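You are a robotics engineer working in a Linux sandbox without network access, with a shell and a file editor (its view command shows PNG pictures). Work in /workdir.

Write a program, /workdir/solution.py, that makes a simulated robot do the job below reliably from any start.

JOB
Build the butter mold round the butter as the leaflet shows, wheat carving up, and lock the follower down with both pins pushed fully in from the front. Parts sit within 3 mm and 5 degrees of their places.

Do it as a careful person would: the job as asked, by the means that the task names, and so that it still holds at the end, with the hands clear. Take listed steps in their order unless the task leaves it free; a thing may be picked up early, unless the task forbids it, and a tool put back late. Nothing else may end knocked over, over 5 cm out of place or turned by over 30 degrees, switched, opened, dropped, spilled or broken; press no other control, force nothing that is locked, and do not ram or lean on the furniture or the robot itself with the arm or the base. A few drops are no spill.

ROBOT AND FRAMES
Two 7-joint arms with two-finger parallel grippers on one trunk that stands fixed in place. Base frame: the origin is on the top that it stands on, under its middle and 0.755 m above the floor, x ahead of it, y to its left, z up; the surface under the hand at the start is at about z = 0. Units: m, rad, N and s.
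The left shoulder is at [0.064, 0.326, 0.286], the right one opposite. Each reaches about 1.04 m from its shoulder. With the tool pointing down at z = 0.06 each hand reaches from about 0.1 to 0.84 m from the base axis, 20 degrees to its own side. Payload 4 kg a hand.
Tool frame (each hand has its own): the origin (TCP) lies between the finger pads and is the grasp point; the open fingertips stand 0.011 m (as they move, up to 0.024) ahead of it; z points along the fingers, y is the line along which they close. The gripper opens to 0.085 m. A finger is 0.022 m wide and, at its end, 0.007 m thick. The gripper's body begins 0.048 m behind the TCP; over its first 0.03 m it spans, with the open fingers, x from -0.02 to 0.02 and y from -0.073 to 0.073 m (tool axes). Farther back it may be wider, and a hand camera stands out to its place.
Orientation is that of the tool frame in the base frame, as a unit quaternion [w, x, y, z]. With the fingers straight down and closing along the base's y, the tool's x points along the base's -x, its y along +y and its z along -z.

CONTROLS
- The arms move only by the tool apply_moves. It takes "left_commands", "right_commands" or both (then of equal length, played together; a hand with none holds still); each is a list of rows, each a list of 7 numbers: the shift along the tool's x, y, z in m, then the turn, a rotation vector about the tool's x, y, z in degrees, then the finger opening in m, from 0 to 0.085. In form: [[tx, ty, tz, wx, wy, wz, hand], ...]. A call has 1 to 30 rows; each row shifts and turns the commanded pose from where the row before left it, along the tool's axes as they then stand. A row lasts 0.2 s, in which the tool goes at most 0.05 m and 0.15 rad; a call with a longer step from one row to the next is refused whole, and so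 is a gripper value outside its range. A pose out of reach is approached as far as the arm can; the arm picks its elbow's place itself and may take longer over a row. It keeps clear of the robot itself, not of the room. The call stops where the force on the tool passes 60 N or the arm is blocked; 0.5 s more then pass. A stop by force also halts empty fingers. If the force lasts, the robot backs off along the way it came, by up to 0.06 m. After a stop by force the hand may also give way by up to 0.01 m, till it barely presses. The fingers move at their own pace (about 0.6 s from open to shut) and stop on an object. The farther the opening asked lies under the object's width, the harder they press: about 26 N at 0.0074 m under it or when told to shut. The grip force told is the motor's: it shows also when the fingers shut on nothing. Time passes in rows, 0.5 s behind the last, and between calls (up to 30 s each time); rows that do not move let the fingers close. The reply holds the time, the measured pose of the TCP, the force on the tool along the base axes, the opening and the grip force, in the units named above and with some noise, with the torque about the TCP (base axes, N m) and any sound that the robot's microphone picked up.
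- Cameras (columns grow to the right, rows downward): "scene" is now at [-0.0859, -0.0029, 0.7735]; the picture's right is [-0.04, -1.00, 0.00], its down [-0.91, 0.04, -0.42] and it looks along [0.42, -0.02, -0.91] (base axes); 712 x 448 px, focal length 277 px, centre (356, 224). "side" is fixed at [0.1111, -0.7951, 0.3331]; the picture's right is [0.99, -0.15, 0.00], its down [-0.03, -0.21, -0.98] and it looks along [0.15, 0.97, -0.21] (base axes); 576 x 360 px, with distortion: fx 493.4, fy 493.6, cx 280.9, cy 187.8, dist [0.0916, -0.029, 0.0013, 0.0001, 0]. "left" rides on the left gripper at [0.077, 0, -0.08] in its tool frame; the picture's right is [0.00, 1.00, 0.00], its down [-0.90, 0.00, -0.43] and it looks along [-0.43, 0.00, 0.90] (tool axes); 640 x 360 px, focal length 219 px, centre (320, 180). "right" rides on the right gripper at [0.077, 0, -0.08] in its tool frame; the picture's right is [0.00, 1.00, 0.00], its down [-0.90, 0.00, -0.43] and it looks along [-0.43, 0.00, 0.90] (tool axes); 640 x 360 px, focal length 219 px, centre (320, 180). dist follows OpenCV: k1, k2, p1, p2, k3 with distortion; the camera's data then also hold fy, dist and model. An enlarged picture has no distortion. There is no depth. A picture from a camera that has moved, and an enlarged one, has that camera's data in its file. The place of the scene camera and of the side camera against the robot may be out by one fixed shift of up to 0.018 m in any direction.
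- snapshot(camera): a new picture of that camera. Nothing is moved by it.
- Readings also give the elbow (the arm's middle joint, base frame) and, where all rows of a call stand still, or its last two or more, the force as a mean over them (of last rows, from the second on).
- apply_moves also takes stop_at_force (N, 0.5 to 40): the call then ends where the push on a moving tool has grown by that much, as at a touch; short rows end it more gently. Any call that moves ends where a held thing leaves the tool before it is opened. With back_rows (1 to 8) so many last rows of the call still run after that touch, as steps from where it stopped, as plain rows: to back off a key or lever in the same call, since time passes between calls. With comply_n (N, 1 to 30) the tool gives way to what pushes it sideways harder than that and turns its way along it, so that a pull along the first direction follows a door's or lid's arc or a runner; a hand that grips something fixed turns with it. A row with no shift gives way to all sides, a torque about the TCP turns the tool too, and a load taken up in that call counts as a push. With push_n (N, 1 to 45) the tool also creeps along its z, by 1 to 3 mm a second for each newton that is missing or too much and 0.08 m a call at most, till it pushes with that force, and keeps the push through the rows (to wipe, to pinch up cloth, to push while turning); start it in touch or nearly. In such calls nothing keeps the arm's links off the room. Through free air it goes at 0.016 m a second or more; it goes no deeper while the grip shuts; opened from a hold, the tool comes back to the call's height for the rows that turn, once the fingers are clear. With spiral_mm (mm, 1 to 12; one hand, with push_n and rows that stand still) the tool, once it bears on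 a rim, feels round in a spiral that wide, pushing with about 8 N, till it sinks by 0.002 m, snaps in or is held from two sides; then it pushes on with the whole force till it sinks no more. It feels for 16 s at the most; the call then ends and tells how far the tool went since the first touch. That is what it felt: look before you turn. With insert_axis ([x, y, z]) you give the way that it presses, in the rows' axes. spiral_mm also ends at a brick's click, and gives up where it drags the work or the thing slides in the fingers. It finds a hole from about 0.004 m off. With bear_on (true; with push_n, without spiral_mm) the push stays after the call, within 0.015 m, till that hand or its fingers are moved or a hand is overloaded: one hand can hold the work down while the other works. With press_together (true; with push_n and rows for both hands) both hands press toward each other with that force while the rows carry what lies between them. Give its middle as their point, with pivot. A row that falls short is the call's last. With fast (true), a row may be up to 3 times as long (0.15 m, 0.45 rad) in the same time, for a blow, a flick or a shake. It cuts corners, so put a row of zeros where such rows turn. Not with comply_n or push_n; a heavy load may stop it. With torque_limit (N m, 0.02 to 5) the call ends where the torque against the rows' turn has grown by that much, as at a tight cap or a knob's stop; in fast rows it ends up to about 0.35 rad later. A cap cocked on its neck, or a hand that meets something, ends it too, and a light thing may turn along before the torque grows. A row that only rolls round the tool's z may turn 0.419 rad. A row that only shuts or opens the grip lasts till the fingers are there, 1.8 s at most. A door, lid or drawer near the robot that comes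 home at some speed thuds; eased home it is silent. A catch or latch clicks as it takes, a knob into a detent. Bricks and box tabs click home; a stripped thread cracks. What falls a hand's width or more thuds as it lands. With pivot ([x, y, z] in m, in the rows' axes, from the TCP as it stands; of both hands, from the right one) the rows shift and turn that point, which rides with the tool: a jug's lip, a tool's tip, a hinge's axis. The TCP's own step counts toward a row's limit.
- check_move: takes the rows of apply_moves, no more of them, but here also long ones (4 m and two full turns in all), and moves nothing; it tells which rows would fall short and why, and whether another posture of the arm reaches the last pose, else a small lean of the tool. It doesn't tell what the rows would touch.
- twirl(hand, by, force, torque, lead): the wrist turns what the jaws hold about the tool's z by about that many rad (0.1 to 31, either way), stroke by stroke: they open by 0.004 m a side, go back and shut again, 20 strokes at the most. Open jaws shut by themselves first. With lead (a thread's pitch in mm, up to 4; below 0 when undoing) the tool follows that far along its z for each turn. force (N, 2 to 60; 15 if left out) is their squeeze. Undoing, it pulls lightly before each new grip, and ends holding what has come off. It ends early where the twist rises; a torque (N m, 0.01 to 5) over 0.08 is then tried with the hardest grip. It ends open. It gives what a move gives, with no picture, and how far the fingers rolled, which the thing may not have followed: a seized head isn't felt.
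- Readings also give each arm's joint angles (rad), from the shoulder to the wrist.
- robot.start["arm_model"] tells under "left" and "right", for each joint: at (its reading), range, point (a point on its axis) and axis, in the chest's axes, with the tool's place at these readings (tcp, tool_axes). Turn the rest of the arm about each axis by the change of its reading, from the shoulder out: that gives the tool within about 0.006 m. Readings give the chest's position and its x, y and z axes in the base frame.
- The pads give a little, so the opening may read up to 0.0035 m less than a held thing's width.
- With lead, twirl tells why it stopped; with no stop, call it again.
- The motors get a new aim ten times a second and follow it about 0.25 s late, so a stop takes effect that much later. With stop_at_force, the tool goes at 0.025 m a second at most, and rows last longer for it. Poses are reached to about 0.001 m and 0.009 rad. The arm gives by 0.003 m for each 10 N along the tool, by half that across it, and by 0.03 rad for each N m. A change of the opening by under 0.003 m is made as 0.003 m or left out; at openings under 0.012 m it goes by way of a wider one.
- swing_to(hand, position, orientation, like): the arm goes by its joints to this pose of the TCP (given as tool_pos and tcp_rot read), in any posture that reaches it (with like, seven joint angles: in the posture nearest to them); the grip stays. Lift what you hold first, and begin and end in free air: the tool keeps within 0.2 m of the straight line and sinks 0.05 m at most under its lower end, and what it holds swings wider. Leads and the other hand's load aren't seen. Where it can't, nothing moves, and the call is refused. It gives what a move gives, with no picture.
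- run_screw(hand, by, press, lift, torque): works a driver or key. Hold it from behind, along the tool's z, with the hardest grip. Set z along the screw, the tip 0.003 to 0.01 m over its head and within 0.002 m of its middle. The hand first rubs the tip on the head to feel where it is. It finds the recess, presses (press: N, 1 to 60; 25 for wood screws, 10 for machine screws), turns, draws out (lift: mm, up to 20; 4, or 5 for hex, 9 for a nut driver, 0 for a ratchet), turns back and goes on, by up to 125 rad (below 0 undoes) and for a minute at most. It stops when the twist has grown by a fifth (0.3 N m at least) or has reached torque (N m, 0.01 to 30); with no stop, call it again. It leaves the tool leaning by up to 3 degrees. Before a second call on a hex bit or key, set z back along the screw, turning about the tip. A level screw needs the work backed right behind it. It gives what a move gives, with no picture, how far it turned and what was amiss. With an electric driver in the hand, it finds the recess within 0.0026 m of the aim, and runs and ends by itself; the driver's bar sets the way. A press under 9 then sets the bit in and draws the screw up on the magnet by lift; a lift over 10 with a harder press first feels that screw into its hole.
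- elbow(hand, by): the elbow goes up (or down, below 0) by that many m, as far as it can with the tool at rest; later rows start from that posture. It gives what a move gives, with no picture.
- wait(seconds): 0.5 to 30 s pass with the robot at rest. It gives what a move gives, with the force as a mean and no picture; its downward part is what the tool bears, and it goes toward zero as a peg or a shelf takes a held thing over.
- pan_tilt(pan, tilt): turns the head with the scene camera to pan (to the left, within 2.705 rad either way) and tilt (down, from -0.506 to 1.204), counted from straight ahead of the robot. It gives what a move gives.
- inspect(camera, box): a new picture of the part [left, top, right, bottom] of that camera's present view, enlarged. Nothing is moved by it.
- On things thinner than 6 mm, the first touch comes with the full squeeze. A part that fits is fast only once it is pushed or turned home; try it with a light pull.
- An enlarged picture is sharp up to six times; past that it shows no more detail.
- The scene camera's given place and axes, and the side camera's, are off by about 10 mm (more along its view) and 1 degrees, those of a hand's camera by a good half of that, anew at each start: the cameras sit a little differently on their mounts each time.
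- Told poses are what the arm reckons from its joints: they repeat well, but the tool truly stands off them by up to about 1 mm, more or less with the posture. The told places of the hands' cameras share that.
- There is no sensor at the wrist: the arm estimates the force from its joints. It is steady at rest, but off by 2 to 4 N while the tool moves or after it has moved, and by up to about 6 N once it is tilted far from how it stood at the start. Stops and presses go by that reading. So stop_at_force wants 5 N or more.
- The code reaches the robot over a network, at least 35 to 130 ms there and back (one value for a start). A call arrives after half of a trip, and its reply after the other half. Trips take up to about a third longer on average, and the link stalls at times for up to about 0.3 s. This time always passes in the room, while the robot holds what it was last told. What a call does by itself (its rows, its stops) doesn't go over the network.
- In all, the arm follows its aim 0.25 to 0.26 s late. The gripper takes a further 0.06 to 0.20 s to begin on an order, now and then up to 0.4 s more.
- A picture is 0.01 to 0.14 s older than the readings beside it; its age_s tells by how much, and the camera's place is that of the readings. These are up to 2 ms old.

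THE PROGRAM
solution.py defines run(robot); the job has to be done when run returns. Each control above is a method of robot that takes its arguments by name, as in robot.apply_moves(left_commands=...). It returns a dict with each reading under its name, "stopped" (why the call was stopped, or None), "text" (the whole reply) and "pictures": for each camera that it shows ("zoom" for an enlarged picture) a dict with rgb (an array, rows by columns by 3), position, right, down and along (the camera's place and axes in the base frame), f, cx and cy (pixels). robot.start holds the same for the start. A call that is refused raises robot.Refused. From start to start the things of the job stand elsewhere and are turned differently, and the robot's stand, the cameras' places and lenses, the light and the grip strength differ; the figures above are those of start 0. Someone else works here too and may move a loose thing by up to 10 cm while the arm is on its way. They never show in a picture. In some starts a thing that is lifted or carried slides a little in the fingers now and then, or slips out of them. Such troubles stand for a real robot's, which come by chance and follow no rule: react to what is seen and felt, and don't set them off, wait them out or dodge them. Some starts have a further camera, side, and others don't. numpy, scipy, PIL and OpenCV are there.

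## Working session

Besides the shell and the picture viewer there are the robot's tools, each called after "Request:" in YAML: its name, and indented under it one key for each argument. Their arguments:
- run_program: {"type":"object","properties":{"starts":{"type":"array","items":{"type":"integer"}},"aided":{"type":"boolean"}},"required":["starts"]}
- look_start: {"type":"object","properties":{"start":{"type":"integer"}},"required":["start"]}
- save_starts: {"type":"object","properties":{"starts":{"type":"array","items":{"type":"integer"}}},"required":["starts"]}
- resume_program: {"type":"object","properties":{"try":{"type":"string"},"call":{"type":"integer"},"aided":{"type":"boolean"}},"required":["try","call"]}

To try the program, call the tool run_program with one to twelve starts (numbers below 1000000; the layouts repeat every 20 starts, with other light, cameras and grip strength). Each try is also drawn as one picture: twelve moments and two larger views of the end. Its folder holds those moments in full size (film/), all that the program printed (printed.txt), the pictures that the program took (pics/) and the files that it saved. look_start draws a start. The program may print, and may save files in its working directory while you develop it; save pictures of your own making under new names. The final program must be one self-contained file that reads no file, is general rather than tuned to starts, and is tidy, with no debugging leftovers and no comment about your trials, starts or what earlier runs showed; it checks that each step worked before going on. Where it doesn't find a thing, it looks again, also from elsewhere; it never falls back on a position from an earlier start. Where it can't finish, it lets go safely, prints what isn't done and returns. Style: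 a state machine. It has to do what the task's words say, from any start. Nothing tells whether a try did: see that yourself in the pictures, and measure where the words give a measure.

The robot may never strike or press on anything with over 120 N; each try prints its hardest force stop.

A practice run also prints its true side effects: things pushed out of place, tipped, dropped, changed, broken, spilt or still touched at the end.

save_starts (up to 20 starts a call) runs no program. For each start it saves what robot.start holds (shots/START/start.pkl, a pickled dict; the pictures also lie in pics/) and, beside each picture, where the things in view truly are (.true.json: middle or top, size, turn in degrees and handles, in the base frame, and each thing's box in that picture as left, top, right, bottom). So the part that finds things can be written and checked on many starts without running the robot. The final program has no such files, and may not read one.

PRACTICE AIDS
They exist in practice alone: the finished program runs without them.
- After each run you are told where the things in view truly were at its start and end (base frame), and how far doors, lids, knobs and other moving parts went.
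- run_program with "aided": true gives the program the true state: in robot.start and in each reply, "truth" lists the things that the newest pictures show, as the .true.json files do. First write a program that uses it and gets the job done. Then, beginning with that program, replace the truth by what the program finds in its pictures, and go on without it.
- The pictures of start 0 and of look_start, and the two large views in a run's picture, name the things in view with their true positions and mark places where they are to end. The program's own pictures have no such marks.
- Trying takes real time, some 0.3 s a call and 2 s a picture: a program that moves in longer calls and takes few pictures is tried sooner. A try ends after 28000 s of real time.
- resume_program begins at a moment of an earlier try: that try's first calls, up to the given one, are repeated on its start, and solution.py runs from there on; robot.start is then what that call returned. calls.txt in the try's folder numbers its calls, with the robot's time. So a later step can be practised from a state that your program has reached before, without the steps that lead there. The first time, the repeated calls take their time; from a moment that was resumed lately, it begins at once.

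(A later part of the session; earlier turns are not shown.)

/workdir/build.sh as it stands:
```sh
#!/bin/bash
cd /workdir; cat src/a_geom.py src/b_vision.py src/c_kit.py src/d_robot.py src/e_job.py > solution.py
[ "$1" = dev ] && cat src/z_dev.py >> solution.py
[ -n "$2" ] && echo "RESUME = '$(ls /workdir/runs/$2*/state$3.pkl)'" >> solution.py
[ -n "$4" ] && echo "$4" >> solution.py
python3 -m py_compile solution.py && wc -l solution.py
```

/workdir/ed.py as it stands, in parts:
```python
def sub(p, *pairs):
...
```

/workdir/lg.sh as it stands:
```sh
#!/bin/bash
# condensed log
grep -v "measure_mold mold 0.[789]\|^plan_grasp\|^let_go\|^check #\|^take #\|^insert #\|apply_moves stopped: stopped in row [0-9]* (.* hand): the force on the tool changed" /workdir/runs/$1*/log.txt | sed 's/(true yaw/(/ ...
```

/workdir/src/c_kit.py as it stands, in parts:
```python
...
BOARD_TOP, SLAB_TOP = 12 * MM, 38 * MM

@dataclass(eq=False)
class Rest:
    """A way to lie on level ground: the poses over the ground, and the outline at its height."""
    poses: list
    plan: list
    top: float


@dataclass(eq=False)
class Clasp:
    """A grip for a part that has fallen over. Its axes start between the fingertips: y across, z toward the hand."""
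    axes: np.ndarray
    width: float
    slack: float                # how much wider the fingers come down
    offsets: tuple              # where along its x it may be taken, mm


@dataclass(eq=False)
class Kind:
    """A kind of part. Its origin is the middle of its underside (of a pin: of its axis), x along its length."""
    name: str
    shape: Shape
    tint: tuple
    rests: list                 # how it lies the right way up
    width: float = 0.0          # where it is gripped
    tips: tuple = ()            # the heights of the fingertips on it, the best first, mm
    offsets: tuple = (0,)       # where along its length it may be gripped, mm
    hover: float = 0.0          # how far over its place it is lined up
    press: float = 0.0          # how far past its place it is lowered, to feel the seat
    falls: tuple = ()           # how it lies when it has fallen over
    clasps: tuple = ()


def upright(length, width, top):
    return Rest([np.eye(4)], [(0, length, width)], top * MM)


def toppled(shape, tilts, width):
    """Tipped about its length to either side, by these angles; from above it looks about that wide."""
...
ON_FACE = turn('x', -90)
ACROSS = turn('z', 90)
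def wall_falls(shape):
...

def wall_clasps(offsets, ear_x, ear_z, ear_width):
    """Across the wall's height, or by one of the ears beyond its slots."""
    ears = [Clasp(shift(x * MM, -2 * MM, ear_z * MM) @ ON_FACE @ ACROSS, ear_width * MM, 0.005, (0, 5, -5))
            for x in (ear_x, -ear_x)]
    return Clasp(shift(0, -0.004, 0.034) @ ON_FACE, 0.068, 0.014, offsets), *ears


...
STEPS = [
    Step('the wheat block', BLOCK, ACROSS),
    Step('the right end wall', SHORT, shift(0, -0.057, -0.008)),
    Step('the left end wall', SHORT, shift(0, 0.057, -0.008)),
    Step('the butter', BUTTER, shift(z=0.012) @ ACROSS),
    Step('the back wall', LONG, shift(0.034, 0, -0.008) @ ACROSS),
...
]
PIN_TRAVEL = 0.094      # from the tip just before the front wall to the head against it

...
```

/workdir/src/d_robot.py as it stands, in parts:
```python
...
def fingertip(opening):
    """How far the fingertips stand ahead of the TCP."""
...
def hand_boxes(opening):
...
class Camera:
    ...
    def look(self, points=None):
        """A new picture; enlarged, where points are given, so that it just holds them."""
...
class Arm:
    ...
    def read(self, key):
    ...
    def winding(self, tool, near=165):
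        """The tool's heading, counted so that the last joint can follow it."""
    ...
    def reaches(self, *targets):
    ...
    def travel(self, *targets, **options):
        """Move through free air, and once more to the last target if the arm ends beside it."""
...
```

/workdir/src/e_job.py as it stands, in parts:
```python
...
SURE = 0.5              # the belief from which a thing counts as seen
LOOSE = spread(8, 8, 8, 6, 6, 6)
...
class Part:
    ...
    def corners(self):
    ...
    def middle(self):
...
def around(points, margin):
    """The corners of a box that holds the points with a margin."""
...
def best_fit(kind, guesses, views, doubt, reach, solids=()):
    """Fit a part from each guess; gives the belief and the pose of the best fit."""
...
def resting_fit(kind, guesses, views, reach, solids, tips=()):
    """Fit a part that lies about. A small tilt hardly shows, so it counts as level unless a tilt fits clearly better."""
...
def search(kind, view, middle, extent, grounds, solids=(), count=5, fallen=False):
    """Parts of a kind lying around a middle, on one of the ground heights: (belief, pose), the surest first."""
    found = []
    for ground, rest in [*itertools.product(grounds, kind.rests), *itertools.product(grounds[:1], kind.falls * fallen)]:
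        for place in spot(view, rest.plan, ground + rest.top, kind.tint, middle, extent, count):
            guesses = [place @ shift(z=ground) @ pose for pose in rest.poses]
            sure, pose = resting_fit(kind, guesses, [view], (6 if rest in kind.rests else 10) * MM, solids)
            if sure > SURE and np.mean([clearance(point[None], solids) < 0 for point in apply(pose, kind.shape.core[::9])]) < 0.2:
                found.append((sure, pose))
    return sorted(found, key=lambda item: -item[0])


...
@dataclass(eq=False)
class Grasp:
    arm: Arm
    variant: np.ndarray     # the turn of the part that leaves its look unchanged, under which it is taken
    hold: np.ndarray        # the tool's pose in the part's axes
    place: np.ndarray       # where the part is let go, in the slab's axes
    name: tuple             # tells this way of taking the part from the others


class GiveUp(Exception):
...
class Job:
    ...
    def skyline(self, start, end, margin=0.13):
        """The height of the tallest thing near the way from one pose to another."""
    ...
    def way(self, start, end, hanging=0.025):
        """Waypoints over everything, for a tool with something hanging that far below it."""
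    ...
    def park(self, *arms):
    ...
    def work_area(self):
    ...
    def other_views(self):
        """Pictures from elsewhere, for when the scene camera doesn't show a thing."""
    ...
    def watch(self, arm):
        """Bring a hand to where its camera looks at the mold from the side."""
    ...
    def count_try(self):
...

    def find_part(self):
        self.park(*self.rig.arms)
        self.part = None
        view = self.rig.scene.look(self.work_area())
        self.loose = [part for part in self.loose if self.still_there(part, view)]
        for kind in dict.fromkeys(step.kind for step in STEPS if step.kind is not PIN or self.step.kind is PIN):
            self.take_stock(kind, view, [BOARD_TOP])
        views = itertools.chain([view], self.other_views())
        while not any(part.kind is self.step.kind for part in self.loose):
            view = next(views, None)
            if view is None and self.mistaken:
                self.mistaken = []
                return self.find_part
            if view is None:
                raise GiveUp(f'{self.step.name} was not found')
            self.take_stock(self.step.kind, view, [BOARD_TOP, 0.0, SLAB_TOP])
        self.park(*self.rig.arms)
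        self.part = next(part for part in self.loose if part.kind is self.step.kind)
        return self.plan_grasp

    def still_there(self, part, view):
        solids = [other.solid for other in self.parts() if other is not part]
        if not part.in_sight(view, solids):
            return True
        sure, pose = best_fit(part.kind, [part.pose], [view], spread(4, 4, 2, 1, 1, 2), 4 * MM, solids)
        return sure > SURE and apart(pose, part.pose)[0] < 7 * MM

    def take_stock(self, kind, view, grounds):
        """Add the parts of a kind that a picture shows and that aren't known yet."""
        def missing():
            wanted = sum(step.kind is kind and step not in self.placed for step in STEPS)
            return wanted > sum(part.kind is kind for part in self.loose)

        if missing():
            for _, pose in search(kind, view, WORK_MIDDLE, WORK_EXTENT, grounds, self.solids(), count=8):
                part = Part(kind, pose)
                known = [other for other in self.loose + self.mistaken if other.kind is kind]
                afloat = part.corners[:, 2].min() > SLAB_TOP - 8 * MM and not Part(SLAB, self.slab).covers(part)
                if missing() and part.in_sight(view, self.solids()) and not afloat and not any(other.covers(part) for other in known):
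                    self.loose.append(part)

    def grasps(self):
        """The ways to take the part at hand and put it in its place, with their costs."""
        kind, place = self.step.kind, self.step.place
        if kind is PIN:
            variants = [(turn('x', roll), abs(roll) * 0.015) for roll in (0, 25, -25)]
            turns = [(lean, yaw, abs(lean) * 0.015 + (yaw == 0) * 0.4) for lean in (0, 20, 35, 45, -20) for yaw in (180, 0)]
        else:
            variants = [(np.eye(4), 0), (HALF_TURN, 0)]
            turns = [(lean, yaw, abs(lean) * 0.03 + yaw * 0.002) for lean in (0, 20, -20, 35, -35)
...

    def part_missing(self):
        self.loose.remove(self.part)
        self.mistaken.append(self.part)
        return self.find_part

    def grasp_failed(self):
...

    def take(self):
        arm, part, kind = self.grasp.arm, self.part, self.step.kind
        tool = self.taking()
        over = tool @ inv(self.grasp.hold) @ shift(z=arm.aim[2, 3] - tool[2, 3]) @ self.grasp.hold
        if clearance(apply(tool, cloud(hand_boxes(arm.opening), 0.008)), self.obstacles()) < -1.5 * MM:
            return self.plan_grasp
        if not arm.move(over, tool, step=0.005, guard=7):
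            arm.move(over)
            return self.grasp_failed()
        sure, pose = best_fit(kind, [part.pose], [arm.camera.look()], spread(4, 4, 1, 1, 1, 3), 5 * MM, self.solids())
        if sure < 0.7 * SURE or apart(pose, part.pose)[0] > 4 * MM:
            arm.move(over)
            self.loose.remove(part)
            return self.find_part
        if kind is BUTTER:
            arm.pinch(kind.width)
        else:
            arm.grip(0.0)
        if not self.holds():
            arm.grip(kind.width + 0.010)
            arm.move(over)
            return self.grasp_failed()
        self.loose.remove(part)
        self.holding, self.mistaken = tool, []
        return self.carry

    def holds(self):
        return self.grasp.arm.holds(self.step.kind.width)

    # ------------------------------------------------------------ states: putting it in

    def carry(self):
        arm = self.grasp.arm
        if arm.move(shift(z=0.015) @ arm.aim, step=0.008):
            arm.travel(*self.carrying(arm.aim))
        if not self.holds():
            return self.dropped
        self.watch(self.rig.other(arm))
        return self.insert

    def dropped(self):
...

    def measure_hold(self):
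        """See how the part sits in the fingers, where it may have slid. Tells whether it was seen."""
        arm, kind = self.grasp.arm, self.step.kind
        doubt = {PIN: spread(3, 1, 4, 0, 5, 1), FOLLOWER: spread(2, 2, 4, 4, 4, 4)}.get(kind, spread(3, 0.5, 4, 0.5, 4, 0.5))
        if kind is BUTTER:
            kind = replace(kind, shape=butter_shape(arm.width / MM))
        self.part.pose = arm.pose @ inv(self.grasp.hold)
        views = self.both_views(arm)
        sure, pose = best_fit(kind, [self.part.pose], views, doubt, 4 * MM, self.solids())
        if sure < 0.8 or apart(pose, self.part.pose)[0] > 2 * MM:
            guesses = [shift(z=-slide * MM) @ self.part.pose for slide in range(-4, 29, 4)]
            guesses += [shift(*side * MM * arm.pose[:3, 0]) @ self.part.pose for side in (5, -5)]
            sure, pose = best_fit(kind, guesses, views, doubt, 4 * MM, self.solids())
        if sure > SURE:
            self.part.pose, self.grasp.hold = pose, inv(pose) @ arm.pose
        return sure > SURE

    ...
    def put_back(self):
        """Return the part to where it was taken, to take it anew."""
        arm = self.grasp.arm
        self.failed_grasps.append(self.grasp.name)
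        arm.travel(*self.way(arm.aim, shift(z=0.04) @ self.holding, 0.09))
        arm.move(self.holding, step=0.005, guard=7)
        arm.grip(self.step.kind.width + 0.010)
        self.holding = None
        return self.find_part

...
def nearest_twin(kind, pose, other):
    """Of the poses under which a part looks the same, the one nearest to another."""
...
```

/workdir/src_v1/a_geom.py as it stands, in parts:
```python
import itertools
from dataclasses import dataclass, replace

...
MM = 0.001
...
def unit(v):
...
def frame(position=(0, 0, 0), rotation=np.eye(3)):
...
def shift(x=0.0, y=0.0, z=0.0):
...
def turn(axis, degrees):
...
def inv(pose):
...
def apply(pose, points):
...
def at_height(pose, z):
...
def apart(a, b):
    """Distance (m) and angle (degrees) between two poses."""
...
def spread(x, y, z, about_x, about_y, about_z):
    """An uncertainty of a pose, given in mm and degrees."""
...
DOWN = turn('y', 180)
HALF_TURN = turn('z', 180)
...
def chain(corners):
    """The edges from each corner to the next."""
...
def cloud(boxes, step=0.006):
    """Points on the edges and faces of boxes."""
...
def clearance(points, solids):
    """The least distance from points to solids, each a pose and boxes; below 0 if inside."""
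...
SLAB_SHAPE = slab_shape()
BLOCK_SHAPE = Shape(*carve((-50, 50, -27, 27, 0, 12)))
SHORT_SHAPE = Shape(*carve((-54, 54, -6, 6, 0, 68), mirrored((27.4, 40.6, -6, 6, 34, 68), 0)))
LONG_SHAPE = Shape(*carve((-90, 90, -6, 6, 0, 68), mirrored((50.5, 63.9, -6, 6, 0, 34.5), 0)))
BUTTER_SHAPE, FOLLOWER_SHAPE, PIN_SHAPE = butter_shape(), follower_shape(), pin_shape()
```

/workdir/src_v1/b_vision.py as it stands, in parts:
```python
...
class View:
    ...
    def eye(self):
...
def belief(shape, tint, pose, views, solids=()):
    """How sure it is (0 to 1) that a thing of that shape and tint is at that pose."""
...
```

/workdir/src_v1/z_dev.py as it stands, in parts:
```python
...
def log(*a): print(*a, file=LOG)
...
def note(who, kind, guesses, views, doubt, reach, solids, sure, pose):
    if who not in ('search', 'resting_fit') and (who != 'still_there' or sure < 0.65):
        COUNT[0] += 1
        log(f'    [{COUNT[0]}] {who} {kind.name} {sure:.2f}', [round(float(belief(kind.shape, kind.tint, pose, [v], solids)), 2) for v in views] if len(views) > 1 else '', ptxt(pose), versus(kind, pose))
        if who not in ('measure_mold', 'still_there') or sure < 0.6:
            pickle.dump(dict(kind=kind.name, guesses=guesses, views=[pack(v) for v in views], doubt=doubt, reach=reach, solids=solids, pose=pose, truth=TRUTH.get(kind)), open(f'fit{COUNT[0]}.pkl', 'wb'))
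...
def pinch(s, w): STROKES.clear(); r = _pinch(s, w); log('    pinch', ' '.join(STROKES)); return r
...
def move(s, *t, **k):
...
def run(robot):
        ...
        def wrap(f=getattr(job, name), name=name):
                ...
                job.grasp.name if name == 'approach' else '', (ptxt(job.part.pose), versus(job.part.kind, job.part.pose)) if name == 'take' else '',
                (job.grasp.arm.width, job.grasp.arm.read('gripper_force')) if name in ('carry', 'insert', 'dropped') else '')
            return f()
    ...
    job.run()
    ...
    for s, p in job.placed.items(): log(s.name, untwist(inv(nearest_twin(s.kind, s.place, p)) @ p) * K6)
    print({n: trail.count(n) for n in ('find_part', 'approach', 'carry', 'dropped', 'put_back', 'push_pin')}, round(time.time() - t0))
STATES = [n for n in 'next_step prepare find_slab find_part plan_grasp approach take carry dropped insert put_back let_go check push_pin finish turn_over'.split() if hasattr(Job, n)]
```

View /workdir/v/a.png

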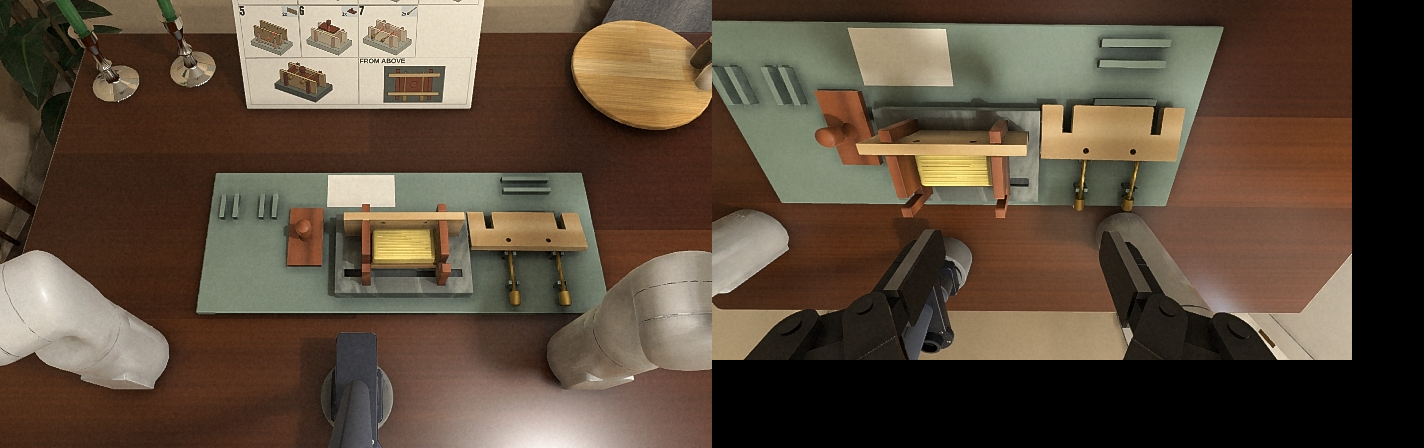

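```bash
cd /workdir && cat ed.py && python3 - <<'EOF'
import re
s=open('src/c_kit.py').read()
a=s.index('@dataclass(eq=False)\nclass Clasp'); b=s.index('def upright(')
s=s[:a]+'''@dataclass(eq=False)
class Grip:
    """A way to hold a part. In its axes the fingers close along y and the hand comes down z."""
    width: float
    tips: tuple                 # the heights of the fingertips, the best first, mm
    offsets: tuple = (0,)       # where along x it may be taken, mm
    axes: np.ndarray = field(default_factory=shift)
    slack: float = 0.010        # how much wider the fingers come down

    @property
    def opening(self):
        return self.width + self.slack

    def hold(self, offset, tips, lean=0, yaw=0):
        """The tool's pose in the part's axes."""
        lowest = tips * MM + 0.011 * abs(np.sin(np.radians(lean)))
        return (self.axes @ shift(offset * MM, 0, lowest) @ turn('y', lean) @ turn('z', yaw)
                @ shift(z=fingertip(self.width)) @ DOWN)


@dataclass(eq=False)
class Kind:
    """A kind of part. Its origin is the middle of its underside (of a pin: of its axis), x along its length."""
    name: str
    shape: Shape
    tint: tuple
    rests: list                 # how it lies the right way up
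    grip: Grip = None           # how it is held to be put in
    hover: float = 0.0          # how far over its place it is lined up
    press: float = 0.0          # how far past its place it is lowered, to feel the seat
    falls: tuple = ()           # how it lies when it has fallen over
    rescues: tuple = ()         # how it is picked up then, to be handed to the other hand


'''+s[b:]
a=s.index('def wall_clasps'); b=s.index('@dataclass(eq=False)\nclass Step')
s=s[:a]+'''def wall_rescues(offsets, ear_x, ear_z, ear_width):
    """Across the wall's height, or by one of the ears beyond its slots."""
    ears = [Grip(ear_width * MM, (-4, 0), (0, 5, -5), shift(x * MM, 0, ear_z * MM) @ ON_FACE @ ACROSS, 0.005)
            for x in (ear_x, -ear_x)]
    return Grip(0.068, (-4, 0), offsets, shift(z=0.034) @ ON_FACE, 0.014), *ears


SLAB = Kind('slab', SLAB_SHAPE, None, [Rest([shift(z=26 * MM)], [(0, 132, 210), (0, 55, 101)], 26 * MM)])
BLOCK = Kind('wheat block', BLOCK_SHAPE, (0.32, 0.38), [upright(100, 54, 12)],
             Grip(0.054, (2, 6), (0, 12, -12, 24, -24, 33, -33)), hover=0.016, press=0.003,
             rescues=(Grip(0.054, (2, 6), (30, -30, 39, -39), shift(z=0.012) @ turn('x', 180)),))
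SHORT = Kind('end wall', SHORT_SHAPE, (0.50, 0.28), [upright(108, 12, 68)],
             Grip(0.012, (36, 56), (0, 16, -16)), hover=0.018, press=0.003,
             falls=wall_falls(SHORT_SHAPE), rescues=wall_rescues((45, -45), 47.3, 53, 13.4))
LONG = Kind('side wall', LONG_SHAPE, (0.20, 0.25), [upright(180, 12, 68)],
            Grip(0.012, (46, 57), (0, 20, -20)), hover=0.076, press=0.003,
            falls=wall_falls(LONG_SHAPE), rescues=wall_rescues((38, -38, 77, -77), 77, 16, 26.1))
BUTTER = Kind('butter', BUTTER_SHAPE, (0.13, 0.46), [upright(93, 48, 20)],
              Grip(0.050, (3, 8), (0, 10, -10, 20, -20)), hover=0.056, press=-0.001)
FOLLOWER = Kind('follower', FOLLOWER_SHAPE, (0.50, 0.28), [upright(101, 55, 10)],
                Grip(0.024, (24,)), hover=0.034, press=-0.001, falls=(toppled(FOLLOWER_SHAPE, (110, 70, 35), 40),),
                rescues=(Grip(0.010, (10,), (40, -40), shift(z=0.005) @ ON_FACE),))
PIN_CRADLED, PIN_LYING = shift(z=0.018), shift(z=0.006) @ turn('y', 3.5)
PIN = Kind('pin', PIN_SHAPE, (0.20, 0.50), [Rest([PIN_CRADLED, PIN_LYING], [(-44, 20, 16), (10, 88, 6)], 0.014)],
           Grip(0.016, (-9, -5), (-50,)), hover=0.045)


'''+s[b:]
open('src/c_kit.py','w').write(s)
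from ed import sub
sub('a_geom.py',('from dataclasses import dataclass, replace','from dataclasses import dataclass, field, replace'))

s=open('src/e_job.py').read()
a=s.index('    def find_part(self):'); b=s.index('    def still_there(')
s=s[:a]+'''    def find_part(self):
        self.park(*self.rig.arms)
        self.part, kind = None, self.step.kind
        view = self.rig.scene.look(self.work_area())
        self.loose = [part for part in self.loose if self.still_there(part, view)]
        for other in dict.fromkeys(step.kind for step in STEPS if step.kind is not PIN or kind is PIN or self.tries):
            self.take_stock(other, view, [BOARD_TOP])
        for view in itertools.chain([view], self.other_views()):
            self.take_stock(kind, view, [BOARD_TOP, 0.0, SLAB_TOP], fallen=True)
            if self.candidates():
                self.park(*self.rig.arms)
                return self.plan_grasp
        if not self.mistaken:
            raise GiveUp(f'{self.step.name} was not found')
        self.mistaken = []
        return self.find_part

    def candidates(self):
        """The parts that would do for this step, the nearest to the mold first."""
        return sorted((part for part in self.loose if part.kind is self.step.kind),
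                      key=lambda part: np.linalg.norm(part.middle - self.slab[:3, 3]))

'''+s[b:]
a=s.index('    def grasps(self):'); b=s.index('    def part_missing(self):')
s=s[:a]+'''    def room(self, points, obstacles):
        """How far the points of a hand at the part keep from the obstacles; not at all if they touch the ground."""
        ground = min(self.part.corners[:, 2].min(), BOARD_TOP)
        return clearance(points, obstacles) if points[:, 2].min() > ground + 1 * MM else -np.inf

    def grasps(self, arms, beside=()):
        """The ways to take the part at hand and put it in its place."""
        kind, grip, place = self.step.kind, self.step.kind.grip, self.step.place
        if kind is PIN:
            variants = [(turn('x', roll), abs(roll) * 0.015) for roll in (0, 25, -25)]
            turns = [(lean, yaw, abs(lean) * 0.015 + (yaw == 0) * 0.4) for lean in (0, 20, 35, 45, -20) for yaw in (180, 0)]
        else:
            variants = [(np.eye(4), 0), (HALF_TURN, 0)]
            turns = [(lean, yaw, abs(lean) * 0.03 + yaw * 0.002) for lean in (0, 20, -20, 35, -35)
                     for yaw in ((0, 90) if kind is FOLLOWER else (0,)) if not (lean and yaw)]
        obstacles, hand = self.obstacles(), cloud(hand_boxes(grip.opening), 0.008)
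        for offset, tips, (lean, yaw, turn_cost) in itertools.product(grip.offsets, grip.tips, turns):
            hold = grip.hold(offset, tips, lean, yaw)
            points = apply(hold, hand)
            if kind is PIN:
                places = [shift(-short * MM) @ place for short in range(8, 20, 2)]
                places = [pose for pose in places if clearance(apply(self.slab @ pose, points), obstacles) > 1.5 * MM][:1]
            else:
                places = [place, place @ HALF_TURN]
            places = [(pose, clearance(apply(self.slab @ pose, points), obstacles)) for pose in places]
            for v, (variant, variant_cost) in enumerate(variants):
                source = self.part.pose @ variant
                taking = self.room(apply(source, points), [*obstacles, *beside])
                for (pose, putting), arm in itertools.product(places, arms):
                    room, tools = min(taking, putting), (source @ hold, self.slab @ pose @ hold)
                    ease = min(arm.ease(shift(z=z) @ tool) for tool in tools for z in (0, 0.08))
                    if room > -1 * MM and ease > -0.4:
                        cost = (turn_cost + variant_cost + abs(offset) * 0.01 + 1.2 * grip.tips.index(tips) - ease
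                                - 250 * min(room, 4 * MM) + 0.001 * abs(arm.winding(tools[0]) - arm.winding(tools[1])))
                        yield Grasp(cost, (arm.name, offset, lean, yaw, v), arm, grip, variant, hold, pose)

    def rescues(self):
        """The ways to pick up the part at hand where it has fallen over, and to hold it out to the other hand."""
        obstacles = [*self.obstacles(), self.part.solid]
        for (g, grip), variant in itertools.product(enumerate(self.step.kind.rescues), (np.eye(4), HALF_TURN)):
            source, hand = self.part.pose @ variant, cloud(hand_boxes(grip.opening), 0.008)
            if (source @ grip.axes)[2, 2] < 0.6:
                continue
            for offset, tips, lean, yaw in itertools.product(grip.offsets, grip.tips, (0, 20, -20), (0, 180)):
                hold = grip.hold(offset, tips, lean, yaw)
                room = self.room(apply(source @ hold, hand), obstacles)
                for arm in self.rig.arms if room > 0 else ():
                    ease, meeting = max(self.meetings(arm, grip, hold), key=lambda option: option[0])
                    ease = min(ease, *(arm.ease(shift(z=z) @ source @ hold) for z in (0, 0.08)))
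                    if ease > -0.4:
                        cost = (3 + abs(lean) * 0.03 + abs(offset) * 0.01 + 0.6 * grip.tips.index(tips) - ease
                                - 400 * min(room, 5 * MM))
                        yield Grasp(cost, (arm.name, offset, yaw, g), arm, grip, variant, hold, inv(self.slab) @ meeting)

    def meetings(self, giver, grip, hold):
        """Poses for handing the part over, in which both hands lean alike, each with its ease."""
        usual, taker = self.step.kind.grip, self.rig.other(giver)
        tipped = turn('z', 90 - 90 * giver.side) @ turn('x', np.degrees(np.arccos(grip.axes[2, 2])) / 2)
        for x, yaw in itertools.product((0.33, 0.39), (0, 25, -25, 45, -45)):
            pose = shift(x, np.clip(self.part.middle[1], -0.18, 0.18), 0.18) @ turn('z', yaw) @ tipped
            taking = max(taker.ease(pose @ usual.hold(0, usual.tips[0], 0, turned)) for turned in (0, 180))
            yield min(giver.ease(pose @ hold), taking) - 0.005 * abs(yaw), pose

    def choose(self, grasps, way_there):
        """Settle on the best of the grasps for which the arm reaches all the way. Tells whether there is one."""
        for self.grasp in sorted(grasps, key=lambda grasp: grasp.cost + 0.7 * self.failed_grasps.count(grasp.name))[:25]:
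            if self.grasp.arm.reaches(*way_there(), self.taking(), *self.carrying(self.taking()), *self.lining_up()):
                return True
        return False

    def plan_grasp(self):
        def way_there():
            viewpoint = self.viewpoint()
            return [*self.way(self.grasp.arm.aim, viewpoint), at_height(self.taking(0.04), viewpoint[2, 3])]

        self.count_try()
        for self.part in self.candidates():
            if self.choose([*self.grasps(self.rig.arms), *self.rescues()], way_there):
                return self.approach
        self.loose = [part for part in self.loose if part.kind is not self.step.kind]
        return self.find_part

    def taking(self, back=0.0):
        """The tool's pose at the part at hand, or that far back on its way there."""
        return self.part.pose @ self.grasp.variant @ shift(*back * self.grasp.grip.axes[:3, 2]) @ self.grasp.hold

    def handing(self):
        return self.grasp.grip is not self.step.kind.grip

    def viewpoint(self):
        """A pose for a first look at the part at hand, from a little to the side."""
        tool = self.taking(0.09)
        over = at_height(tool, max(self.skyline(tool, tool) + 0.055, tool[2, 3]))
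        aside = [shift(*0.05 * side * unit(tool[:3, 1] * [1, 1, 0])) @ over for side in (1, -1)]
        return max(aside, key=lambda pose: self.grasp.arm.ease(pose) + 8 * min(pose[0, 3], 0.25) - 2 * abs(pose[1, 3]))

    def lining_up(self):
        """The tool's poses with the part lined up before its place, and in its place."""
        end = self.slab @ self.grasp.place @ self.grasp.hold
        if self.step.kind is PIN:
            return [self.slab @ shift(-PIN_TRAVEL) @ self.step.place @ self.grasp.hold, end]
        return [end, end] if self.handing() else [shift(z=self.step.kind.hover) @ end, end]

    def carrying(self, start):
        """Waypoints for carrying the part from a pose to well over its place."""
        end = shift(z=0.045 if self.step.kind is PIN else 0.03) @ self.lining_up()[0]
        hanging = end[2, 3] - apply(end @ inv(self.grasp.hold), self.step.kind.shape.corners)[:, 2].min()
        return self.way(start, end, max(hanging, 0.025))

    def approach(self):
        """Look at the part from two sides on the way down to it."""
        arm, part, kind = self.grasp.arm, self.part, self.step.kind
        if not arm.travel(*self.way(arm.aim, self.viewpoint()), opening=self.grasp.grip.opening):
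            return self.grasp_failed()
        solids, planned = self.solids(), part.pose
        first = arm.camera.look(around(part.corners, 0.03))
        sure, pose = resting_fit(kind, [planned], [first], 8 * MM, solids, (10, -10))
        ground = min(max(part.corners[:, 2].min(), 0.0), SLAB_TOP)
        found = search(kind, first, part.middle, (0.03, 0.03), [BOARD_TOP if abs(ground - BOARD_TOP) < 0.012 else ground],
                       solids, 3, fallen=planned[2, 2] < 0.98 or sure < 0.7)
        if found and found[0][0] > sure + 0.01:
            sure, pose = found[0][0], nearest_twin(kind, found[0][1], planned)
        if sure < SURE:
            return self.part_missing()
        part.pose = pose
        if apart(part.pose, planned)[0] > 0.025 or apart(part.pose, planned)[1] > 25:
            return self.plan_grasp
        over = self.taking(self.standoff())
        if not arm.travel(at_height(over, max(arm.aim[2, 3], over[2, 3])), over, step=0.02):
            return self.grasp_failed()
        second = arm.camera.look(around(part.corners, 0.012))
        guesses = [shift(*depth * MM * unit(first.eye - part.middle)) @ part.pose for depth in (0, 5, -5, 10, -10)]
        _, pose = resting_fit(kind, guesses, [first, second], 4 * MM, solids, (10, -10))
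        if belief(kind.shape, kind.tint, pose, [second], solids) < SURE:
            self.loose.remove(part)
            return self.find_part
        part.pose = pose
        return self.take

    def standoff(self):
        """How far back on its way the fingertips are well clear of the part at hand."""
        grasp = self.grasp
        tips = apply(grasp.hold, [0, 0, fingertip(grasp.grip.opening)])
        return max(((self.step.kind.shape.corners - tips) @ grasp.grip.axes[:3, 2]).max() + 0.012, 0.02)

'''+s[b:]
a=s.index('    def take(self):'); b=s.index('    def measure_hold(self):')
s=s[:a]+'''    def take(self):
        arm, part, kind = self.grasp.arm, self.part, self.step.kind
        over, tool = self.taking(self.standoff()), self.taking()
        if self.room(apply(tool, cloud(hand_boxes(arm.opening), 0.008)), self.obstacles()) < -1.5 * MM:
            return self.plan_grasp
        if not arm.move(over, tool, step=0.005, guard=7):
            arm.move(over)
            return self.grasp_failed()
        sure, pose = best_fit(kind, [part.pose], [arm.camera.look()], spread(4, 4, 1, 1, 1, 3), 5 * MM, self.solids())
        if sure < 0.7 * SURE or apart(pose, part.pose)[0] > 4 * MM:
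            arm.move(over)
            self.loose.remove(part)
            return self.find_part
        if kind is BUTTER:
            arm.pinch(kind.grip.width)
        else:
            arm.grip(0.0)
        if not self.holds():
            arm.grip(self.grasp.grip.opening)
            arm.move(over)
            return self.grasp_failed()
        self.loose.remove(part)
        self.holding, self.mistaken = tool, []
        return self.carry

    def holds(self):
        return self.grasp.arm.holds(self.grasp.grip.width)

    def hand_over(self):
        """Take the part from the hand that holds it out, in the grip for putting it in."""
        given, giver, taker = self.grasp, self.grasp.arm, self.rig.other(self.grasp.arm)
        self.part.pose = giver.pose @ inv(given.hold)
        if self.choose(self.grasps([taker], [giver.solid]), lambda: [self.taking(0.09)]) and self.close_in(giver):
            giver.grip(given.grip.opening)
            giver.move(giver.aim @ shift(z=-0.06), step=0.015)
            giver.travel(giver.parking)
            self.holding = self.slab @ SPARE_PLACE @ self.grasp.hold
            return self.carry
        taker.travel(taker.aim @ shift(z=-0.07), taker.parking)
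        self.grasp = given
        return self.put_back if self.holds() else self.dropped

    def close_in(self, giver):
        """Look at the part in the giver's hand, and grip it. Tells whether the other hand has it."""
        arm, part, views = self.grasp.arm, self.part, [giver.camera.look()]
        for back in (0.09, self.standoff()):
            if not arm.travel(self.taking(back), opening=self.grasp.grip.opening):
                return False
            views.append(arm.camera.look(around(part.corners, 0.02)))
            guesses = [part.pose, *(part.pose @ turn(axis, degrees) for axis in 'xyz' for degrees in (6, -6))]
            sure, part.pose = best_fit(part.kind, guesses, views, LOOSE, 6 * MM)
            if sure < SURE:
                return False
        if not arm.move(self.taking(self.standoff()), self.taking(), step=0.005, guard=7):
            return False
        arm.grip(0.0)
        if not self.holds():
            arm.grip(self.grasp.grip.opening)
        return self.holds()

    # ------------------------------------------------------------ states: putting it in

    def carry(self):
        arm = self.grasp.arm
        if arm.move(shift(z=0.015) @ arm.aim, step=0.008):
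            arm.travel(*self.carrying(arm.aim))
        if not self.holds():
            return self.dropped
        if self.handing():
            return self.hand_over
        self.watch(self.rig.other(arm))
        return self.insert

    def dropped(self):
        print(f'{self.step.name} slipped out of the fingers; looking for it')
        arm, self.holding = self.grasp.arm, None
        self.part.pose = arm.pose @ inv(self.grasp.hold)
        arm.move(shift(z=0.03) @ arm.aim, opening=self.grasp.grip.opening)
        return self.check if np.linalg.norm((self.part.pose - self.slab)[:2, 3]) < 0.12 else self.find_part

'''+s[b:]
open('src/e_job.py','w').write(s)
sub('e_job.py',
('''class Grasp:
    arm: Arm
    variant''','''class Grasp:
    cost: float
    name: tuple             # tells this way of taking the part from the others
    arm: Arm
    grip: Grip
    variant'''),
('''    place: np.ndarray       # where the part is let go, in the slab's axes
    name: tuple             # tells this way of taking the part from the others
''','''    place: np.ndarray       # where the part is let go, in the slab's axes
'''),
('def take_stock(self, kind, view, grounds):','def take_stock(self, kind, view, grounds, fallen=False):'),
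('grounds, self.solids(), count=8):','grounds, self.solids(), 8, fallen):'),
('''        arm.grip(self.step.kind.width + 0.010)
        self.holding = None''','''        arm.grip(self.grasp.grip.opening)
        self.holding = None'''),
('arm.grip(kind.width + 0.010)','arm.grip(kind.grip.opening)'),
)
sub('c_kit.py',('''PIN_TRAVEL = 0.094 ''','''SPARE_PLACE = shift(0.2, 0, -SLAB_TOP) @ ACROSS     # on the table behind the board
PIN_TRAVEL = 0.094 '''))
sub('z_dev.py',('push_pin finish turn_over','push_pin finish hand_over'),("if name in ('carry', 'insert', 'dropped')","if name in ('carry', 'insert', 'dropped', 'hand_over')"),("'put_back', 'push_pin')}","'put_back', 'push_pin', 'hand_over')}"))
EOF
grep -n "kind.width\|\.width + 0" src/e_job.py; ./build.sh dev 025_start31 225 "UNTIL = 6"
```

```text
def sub(p, *pairs):
    p='/workdir/src/'+p; s=open(p).read()
    for a,b in pairs:
        assert s.count(a)==1,(p,a,s.count(a))
        s=s.replace(a,b)
    open(p,'w').write(s)
1623 solution.py
```

Request:
resume_program:
  try: "025_start31"
  call: 225
  aided: true

```text
start 31: the program crashed; ended at 462 s after 7 calls; force stops 0; side effects: none; picture: runs/028_start31/film.png
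truly, at the start (base frame, m): carved wheat block middle [0.153, 0.194, 0.018], turned -70.0 degrees; short end wall middle [0.305, 0.215, 0.046], turned 0.0 degrees; long side wall middle [0.28, -0.285, 0.046], turned -90.0 degrees; locking pin middle [0.186, -0.24, 0.03], turned -90.0 degrees; short end wall middle [0.305, 0.15, 0.046], turned 0.0 degrees; long side wall middle [0.345, -0.285, 0.046], turned -90.0 degrees; locking pin middle [0.186, -0.315, 0.03], turned -90.0 degrees; worked butter middle [0.338, -0.005, 0.023], turned -90.0 degrees; follower middle [0.25, 0.085, 0.039], turned 0.0 degrees; dinner candle middle [0.616, 0.328, 0.238], turned 73.0 degrees; leaflet middle [0.615, 0.0, 0.133], turned -90.0 degrees; candlestick middle [0.616, 0.327, 0.07], turned -111.0 degrees; dinner candle middle [0.58, 0.472, 0.238], turned 100.0 degrees; butter making board middle [0.25, -0.07, 0.017], turned -90.0 degrees; serving turntable middle [0.589, -0.537, 0.022], turned to -0.0 degrees (shut 0.0, open 360.0); soapstone slab middle [0.215, -0.07, 0.028], turned -90.0 degrees
truly, at the end (base frame, m): carved wheat block middle [0.215, -0.07, 0.044], turned -90.0 degrees; short end wall middle [0.215, -0.013, 0.064], turned 0.0 degrees; long side wall middle [0.28, -0.285, 0.046], turned -90.0 degrees; locking pin middle [0.186, -0.24, 0.03], turned -90.0 degrees; short end wall middle [0.216, -0.127, 0.064], turned 0.0 degrees; long side wall middle [0.249, -0.069, 0.064], turned -90.0 degrees; locking pin middle [0.186, -0.315, 0.03], turned -90.0 degrees; worked butter middle [0.216, -0.07, 0.061], turned -90.0 degrees; follower middle [0.25, 0.085, 0.039], turned 0.0 degrees; soapstone slab middle [0.215, -0.07, 0.028], turned -90.0 degrees; butter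 making board middle [0.25, -0.07, 0.017], turned -90.0 degrees; salt shaker middle [0.554, -0.641, 0.06], turned -95.0 degrees; serving turntable middle [0.589, -0.537, 0.022], turned to -0.0 degrees (shut 0.0, open 360.0); pepper shaker middle [0.605, -0.646, 0.06], turned -95.0 degrees
truly, parts that move: serving turntable turns from 0 (shut) to 360 (open) degrees: -0 at the start, -0 to -0 on the way, -0 at the end
Traceback (most recent call last):
  File "solution.py", line 1617, in run
    job.run()
    ~~~~~~~^^
  File "solution.py", line 929, in run
    state = state()
  File "solution.py", line 1610, in wrap
    return f()
  File "solution.py", line 1253, in approach
    found = search(kind, first, part.middle, (0.03, 0.03), [BOARD_TOP if abs(ground - BOARD_TOP) < 0.012 else ground],
  File "solution.py", line 1569, in search
    found = _search(kind, view, middle, extent, *a, **k)
  File "solution.py", line 871, in search
    for ground, rest in [*itertools.product(grounds, kind.rests), *itertools.product(grounds[:1], kind.falls * fallen)]:
                                                                                                  ~~~~~~~~~~~^~~~~~~~
TypeError: can't multiply sequence by non-int of type 'numpy.bool'
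```

```bash
cd /workdir && python3 - <<'EOF'
from ed import sub
sub('e_job.py',('''    found = []
    for ground, rest in [*itertools.product(grounds, kind.rests), *itertools.product(grounds[:1], kind.falls * fallen)]:''','''    found, falls = [], kind.falls if fallen else ()
    for ground, rest in [*itertools.product(grounds, kind.rests), *itertools.product(grounds[:1], falls)]:'''))
EOF
./build.sh dev 025_start31 225 "UNTIL = 6"
```

```text
1623 solution.py
```

Request:
resume_program:
  try: "025_start31"
  call: 225
  aided: true

```text
start 31: the program ran to its end; ended at 492 s after 28 calls; force stops 0; side effects: none; picture: runs/029_start31/film.png
truly, at the start (base frame, m): carved wheat block middle [0.153, 0.194, 0.018], turned -70.0 degrees; short end wall middle [0.305, 0.215, 0.046], turned 0.0 degrees; long side wall middle [0.28, -0.285, 0.046], turned -90.0 degrees; locking pin middle [0.186, -0.24, 0.03], turned -90.0 degrees; short end wall middle [0.305, 0.15, 0.046], turned 0.0 degrees; long side wall middle [0.345, -0.285, 0.046], turned -90.0 degrees; locking pin middle [0.186, -0.315, 0.03], turned -90.0 degrees; worked butter middle [0.338, -0.005, 0.023], turned -90.0 degrees; follower middle [0.25, 0.085, 0.039], turned 0.0 degrees; dinner candle middle [0.616, 0.328, 0.238], turned 73.0 degrees; leaflet middle [0.615, 0.0, 0.133], turned -90.0 degrees; candlestick middle [0.616, 0.327, 0.07], turned -111.0 degrees; dinner candle middle [0.58, 0.472, 0.238], turned 100.0 degrees; butter making board middle [0.25, -0.07, 0.017], turned -90.0 degrees; serving turntable middle [0.589, -0.537, 0.022], turned to -0.0 degrees (shut 0.0, open 360.0); soapstone slab middle [0.215, -0.07, 0.028], turned -90.0 degrees
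truly, at the end (base frame, m): carved wheat block middle [0.215, -0.07, 0.044], turned -90.0 degrees; short end wall middle [0.216, -0.013, 0.064], turned 0.0 degrees; long side wall middle [0.181, -0.071, 0.064], turned -90.0 degrees; locking pin middle [0.186, -0.24, 0.03], turned -90.0 degrees; short end wall middle [0.215, -0.127, 0.064], turned 0.0 degrees; long side wall middle [0.249, -0.07, 0.064], turned -90.0 degrees; locking pin middle [0.186, -0.315, 0.03], turned -90.0 degrees; worked butter middle [0.216, -0.07, 0.061], turned -90.0 degrees; follower middle [0.25, 0.085, 0.039], turned 0.0 degrees; soapstone slab middle [0.215, -0.07, 0.028], turned -90.0 degrees; butter making board middle [0.25, -0.07, 0.017], turned -90.0 degrees; leaflet middle [0.615, 0.0, 0.133], turned -90.0 degrees
truly, parts that move: serving turntable turns from 0 (shut) to 360 (open) degrees: -0 at the start, -0 to -0 on the way, -0 at the end
{'find_part': 1, 'approach': 1, 'carry': 1, 'dropped': 0, 'put_back': 0, 'push_pin': 0, 'hand_over': 0} 45
```

```bash
cd /workdir && ./lg.sh 029 190
```

```text
find_part #225 t=444.9 real=0 the front wall 
approach #230 t=455.6 real=7 ('left', 20, 0, 0, 0) 
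 [1] <genexpr> side wall 0.91 [281.8 -285.6 11.4] [89.9 0. 0.] err [1.8 -0.6 -0.6] ( -90.0 tilt 0)
 [2] approach side wall 0.91 [281.8 -285.6 11.4] [89.9 0. 0.] err [1.8 -0.6 -0.6] ( -90.0 tilt 0)
 [3] <genexpr> side wall 0.56 [281.4 -291.2 12.7] [89.9 0. 0.] err [1.4 -6.2 0.7] ( -90.0 tilt 0)
 [4] <genexpr> side wall 0.46 [274.8 -259.4 6.8] [86.4 0. 0.] err [-5.2 25.6 -5.2] ( -90.0 tilt 0)
 [5] <genexpr> side wall 0.36 [271.1 -281.7 6.7] [89.8 0. 0.] err [-8.9 3.3 -5.3] ( -90.0 tilt 0)
 search side wall 0.03 [(0.56, 281, -291, 13)]
 [6] <genexpr> side wall 0.91 [0.9, 0.94] [281.3 -285.4 13.1] [89.9 0. 0.] err [1.3 -0.4 1.1] ( -90.0 tilt 0)
 [7] <genexpr> side wall 0.91 [0.9, 0.94] [281.3 -285.4 13.1] [89.9 0. 0.] err [1.3 -0.4 1.1] ( -90.0 tilt 0)
 [8] <genexpr> side wall 0.91 [0.9, 0.94] [281.3 -285.4 13.1] [89.9 0. 0.] err [1.3 -0.4 1.1] ( -90.0 tilt 0)
 [9] <genexpr> side wall 0.91 [0.9, 0.94] [281.3 -285.4 13.1] [89.9 0. 0.] err [1.3 -0.4 1.1] ( -90.0 tilt 0)
 [10] <genexpr> side wall 0.91 [0.9, 0.94] [281.3 -285.4 13.1] [89.9 0. 0.] err [1.3 -0.4 1.1] ( -90.0 tilt 0)
 [11] approach side wall 0.91 [0.9, 0.94] [281.3 -285.4 13.1] [89.9 0. 0.] err [1.3 -0.4 1.1] ( -90.0 tilt 0)
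 move left True off [0.6 -0.2 0.8] 0.1 [-0.2, -0.4, -0.9] 
 [12] take side wall 1.00 [281.1 -286.5 12.9] [90. 0.1 -0.] err [1.1 -1.4 0.9] ( -90.0 tilt 0)
carry #237 t=472.9 real=22 (0.012, 28.9)
 [14] measure_hold side wall 0.94 [0.94, 0.93] [183.8 -69.5 134.6] [90. -0.1 0.5] err [1.1 -0.5 0.6] ( -90.0 tilt 0)
 [16] measure_hold side wall 0.93 [0.98, 0.91] [183.3 -70.7 106.3] [89.9 0.5 -0.1] err [1.2 -0.4 0.3] ( -90.0 tilt 0)
 move left False off [-0.4 0.1 2.8] 0.2 [-2.1, -0.5, -1.0] 
 [18] check side wall 0.88 [0.94, 0.78] [182.7 -71.4 30.3] [90.1 0.5 0.2] err [1.8 -0.1 0.3] ( -90.0 tilt 0)
scene [6.4 -5.8 -3.8 0.1 -0.1 -0.] [0.2 11.4]
left [4.8 -4.4 -4.1 -0.6 0.1 -0.4] [0.5 13.2]
right [-1. -1.3 3.7 -0.2 -0.3 -0.2] [-2.8 10.3]
the wheat block [0.7 0.5 -0. 0.2 0. 0.]
the right end wall [-0.5 0.4 0.2 0.2 -0.1 0.]
the left end wall [0.3 1.2 0.1 0.4 -0. 0.1]
the butter [-0.2 -0.7 0.2 -0. 0.6 0.5]
the back wall [-0.4 -0.1 0.7 -0.1 -0.1 0.]
the front wall [-0.7 0.1 -0.1 0.1 0.4 0.1]
```

```bash
cd /workdir && python3 - <<'EOF'
from ed import sub
sub('z_dev.py',("if who not in ('search', 'resting_fit')","if who not in ('search', 'resting_fit', '<genexpr>')"))
EOF
cat > h2.py <<'EOF'
def HOOK(job, spy):
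    inner = job.carry
    def carry():
        i = STEPS.index(job.step)
        if DROPS.get(i) and not job.handing():
            x, y, z, yaw, roll = DROPS[i].pop(0); arm = job.grasp.arm
            part = arm.aim @ inv(job.grasp.hold)
            goal = shift(job.slab[0, 3] + x * MM, job.slab[1, 3] + y * MM, z * MM) @ turn('z', yaw) @ frame(rotation=part[:3, :3]) @ turn('x', roll) @ job.grasp.hold
            arm.move(shift(z=0.015) @ arm.aim, step=0.008); arm.travel(*job.way(arm.aim, goal, 0.08))
            arm.grip(0.085); arm.emptied = True; log('SABOTAGE', job.step.name, x, y, z, yaw, roll)
            arm.move(shift(z=0.05) @ arm.aim)
            return job.dropped
        return inner()
    job.carry = carry
EOF
./build.sh dev 025_start31 225 "UNTIL = 6; DROPS = {5: [(200, -150, 15, 0, 35)]}
$(cat h2.py)"
```

```text
1637 solution.py
```

Request:
resume_program:
  try: "025_start31"
  call: 225
  aided: true

```text
start 31: the program ran to its end; ended at 590 s after 57 calls; force stops 0; side effects: none; picture: runs/030_start31/film.png
truly, at the start (base frame, m): carved wheat block middle [0.153, 0.194, 0.018], turned -70.0 degrees; short end wall middle [0.305, 0.215, 0.046], turned 0.0 degrees; long side wall middle [0.28, -0.285, 0.046], turned -90.0 degrees; locking pin middle [0.186, -0.24, 0.03], turned -90.0 degrees; short end wall middle [0.305, 0.15, 0.046], turned 0.0 degrees; long side wall middle [0.345, -0.285, 0.046], turned -90.0 degrees; locking pin middle [0.186, -0.315, 0.03], turned -90.0 degrees; worked butter middle [0.338, -0.005, 0.023], turned -90.0 degrees; follower middle [0.25, 0.085, 0.039], turned 0.0 degrees; dinner candle middle [0.616, 0.328, 0.238], turned 73.0 degrees; leaflet middle [0.615, 0.0, 0.133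], turned -90.0 degrees; candlestick middle [0.616, 0.327, 0.07], turned -111.0 degrees; dinner candle middle [0.58, 0.472, 0.238], turned 100.0 degrees; butter making board middle [0.25, -0.07, 0.017], turned -90.0 degrees; serving turntable middle [0.589, -0.537, 0.022], turned to -0.0 degrees (shut 0.0, open 360.0); soapstone slab middle [0.215, -0.07, 0.028], turned -90.0 degrees
truly, at the end (base frame, m): carved wheat block middle [0.215, -0.07, 0.044], turned -90.0 degrees; short end wall middle [0.215, -0.013, 0.064], turned 0.0 degrees; long side wall middle [0.181, -0.071, 0.064], turned 90.0 degrees; locking pin middle [0.186, -0.24, 0.03], turned -90.0 degrees; short end wall middle [0.215, -0.127, 0.064], turned 0.0 degrees; long side wall middle [0.249, -0.07, 0.064], turned -90.0 degrees; locking pin middle [0.186, -0.315, 0.03], turned -90.0 degrees; worked butter middle [0.216, -0.07, 0.061], turned -90.0 degrees; follower middle [0.25, 0.085, 0.039], turned 0.0 degrees; soapstone slab middle [0.215, -0.07, 0.028], turned -90.0 degrees; butter making board middle [0.25, -0.07, 0.017], turned -90.0 degrees; leaflet middle [0.615, 0.0, 0.133], turned -90.0 degrees
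truly, parts that move: serving turntable turns from 0 (shut) to 360 (open) degrees: -0 at the start, -0 to -0 on the way, -0 at the end
the front wall slipped out of the fingers; looking for it
{'find_part': 2, 'approach': 2, 'carry': 2, 'dropped': 1, 'put_back': 0, 'push_pin': 0, 'hand_over': 1} 171
```

```bash
cd /workdir && ./lg.sh 030 190 | sed -n '/SABOTAGE/,$p' | head -60
```

```text
SABOTAGE the front wall 200 -150 15 0 35
 move left False off [-0.7 0.8 -37.8] 0.5 [-1.4, 0.7, -2.2] [0.911, 1.25, -0.489, 0.042, 0.175, 2.04, 0.524]
dropped #241 t=479.1 real=28 (0.0853, 0.0)
 move left False off [-0.5 1.9 -20.4] 0.5 [-0.9, 1.0, -0.5] [0.904, 1.229, -0.492, 0.061, 0.169, 2.039, 0.52]
find_part #242 t=480.4 real=28 the front wall 
 move left False off [-2.6 -0.5 2.6] 0.2 [-0.4, 1.2, -1.3] [-0.616, 0.22, 0.319, 1.679, -0.358, 1.738, -0.527]
 search side wall 0.22 []
 search pin 0.22 [(0.79, 190, -245, 20), (0.73, 205, -242, 28), (0.62, 190, -317, 29), (0.6, 178, -242, 30)]
 search side wall 0.22 [(0.91, 381, -244, 29), (0.91, 382, -245, 28), (0.73, 376, -240, 38), (0.73, 376, -239, 39)]
approach #246 t=488.5 real=95 ('right', 38, 0, 0) 
 [4] approach side wall 0.87 [379.9 -243. 30.8] [88.1 7.3 -93.2] err [0.9 -1.1 -1.1] ( -92.0 tilt 90)
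 search side wall 0.03 [(0.53, 380, -269, 25), (0.5, 376, -242, 37), (0.5, 380, -255, 27)]
 [5] approach side wall 0.86 [0.85, 0.88] [379.5 -242.7 30.7] [88.1 7.1 -91.] err [0.5 -0.7 0.1] ( -92.0 tilt 90)
 move right True off [-0.2 0.7 -0.1] 0.4 [0.5, -0.5, 0.9] 
 [6] take side wall 0.93 [379.5 -242.4 30.2] [88.1 7.3 -90.4] err [0.5 -0.3 0.] ( -92.0 tilt 90)
carry #253 t=545.4 real=124 (0.0685, 29.1)
hand_over #255 t=551.4 real=129 (0.0685, 28.2)
 [7] close_in side wall 0.91 [0.93, 0.89] [391.7 -179. 209.5] [-179.6 0.4 43.7] err [0.3 0.5 0.1] ( -180.0 tilt 45)
 [8] close_in side wall 0.86 [0.94, 0.86, 0.8] [391.6 -179.3 209.9] [-179.8 0.5 44.2] err [0.3 0.4 0.2] ( -180.0 tilt 45)
 move left True off [0.1 -0.3 0.3] 0.3 [-0.3, 2.7, -0.1] 
carry #266 t=569.3 real=147 (0.012, 28.5)
 [10] measure_hold side wall 0.90 [0.68, 0.94] [183.2 -69.6 135.7] [90.1 0.3 0.6] err [1.5 0.6 0.7] ( 90.0 tilt 0)
 [12] measure_hold side wall 0.91 [0.81, 0.93] [183.1 -70.4 105.7] [90.1 0.4 -0.1] err [1.1 -0.1 -0.3] ( 90.0 tilt 0)
 move left False off [-0.2 -0. 3.] 0.2 [1.3, 1.4, 0.4] 
 [14] check side wall 0.91 [0.96, 0.84] [182.4 -71.2 30.3] [90. 0.3 0.3] err [1.6 -0. 0.3] ( 90.0 tilt 0)
scene [6.4 -5.8 -3.8 0.1 -0.1 -0.] [0.2 11.4]
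left [4.8 -4.4 -4.1 -0.6 0.1 -0.4] [0.5 13.2]
right [-1. -1.3 3.7 -0.2 -0.3 -0.2] [-2.8 10.3]
the wheat block [0.7 0.5 -0. 0.2 0. 0.]
the right end wall [-0.5 0.4 0.2 0.2 -0.1 0.]
the left end wall [0.3 1.2 0.1 0.4 -0. 0.1]
the butter [-0.2 -0.7 0.2 -0. 0.6 0.5]
the back wall [-0.4 -0.1 0.7 -0.1 -0.1 0.]
the front wall [-0.6 0.1 -0. 0.1 0.3 0.1]
```

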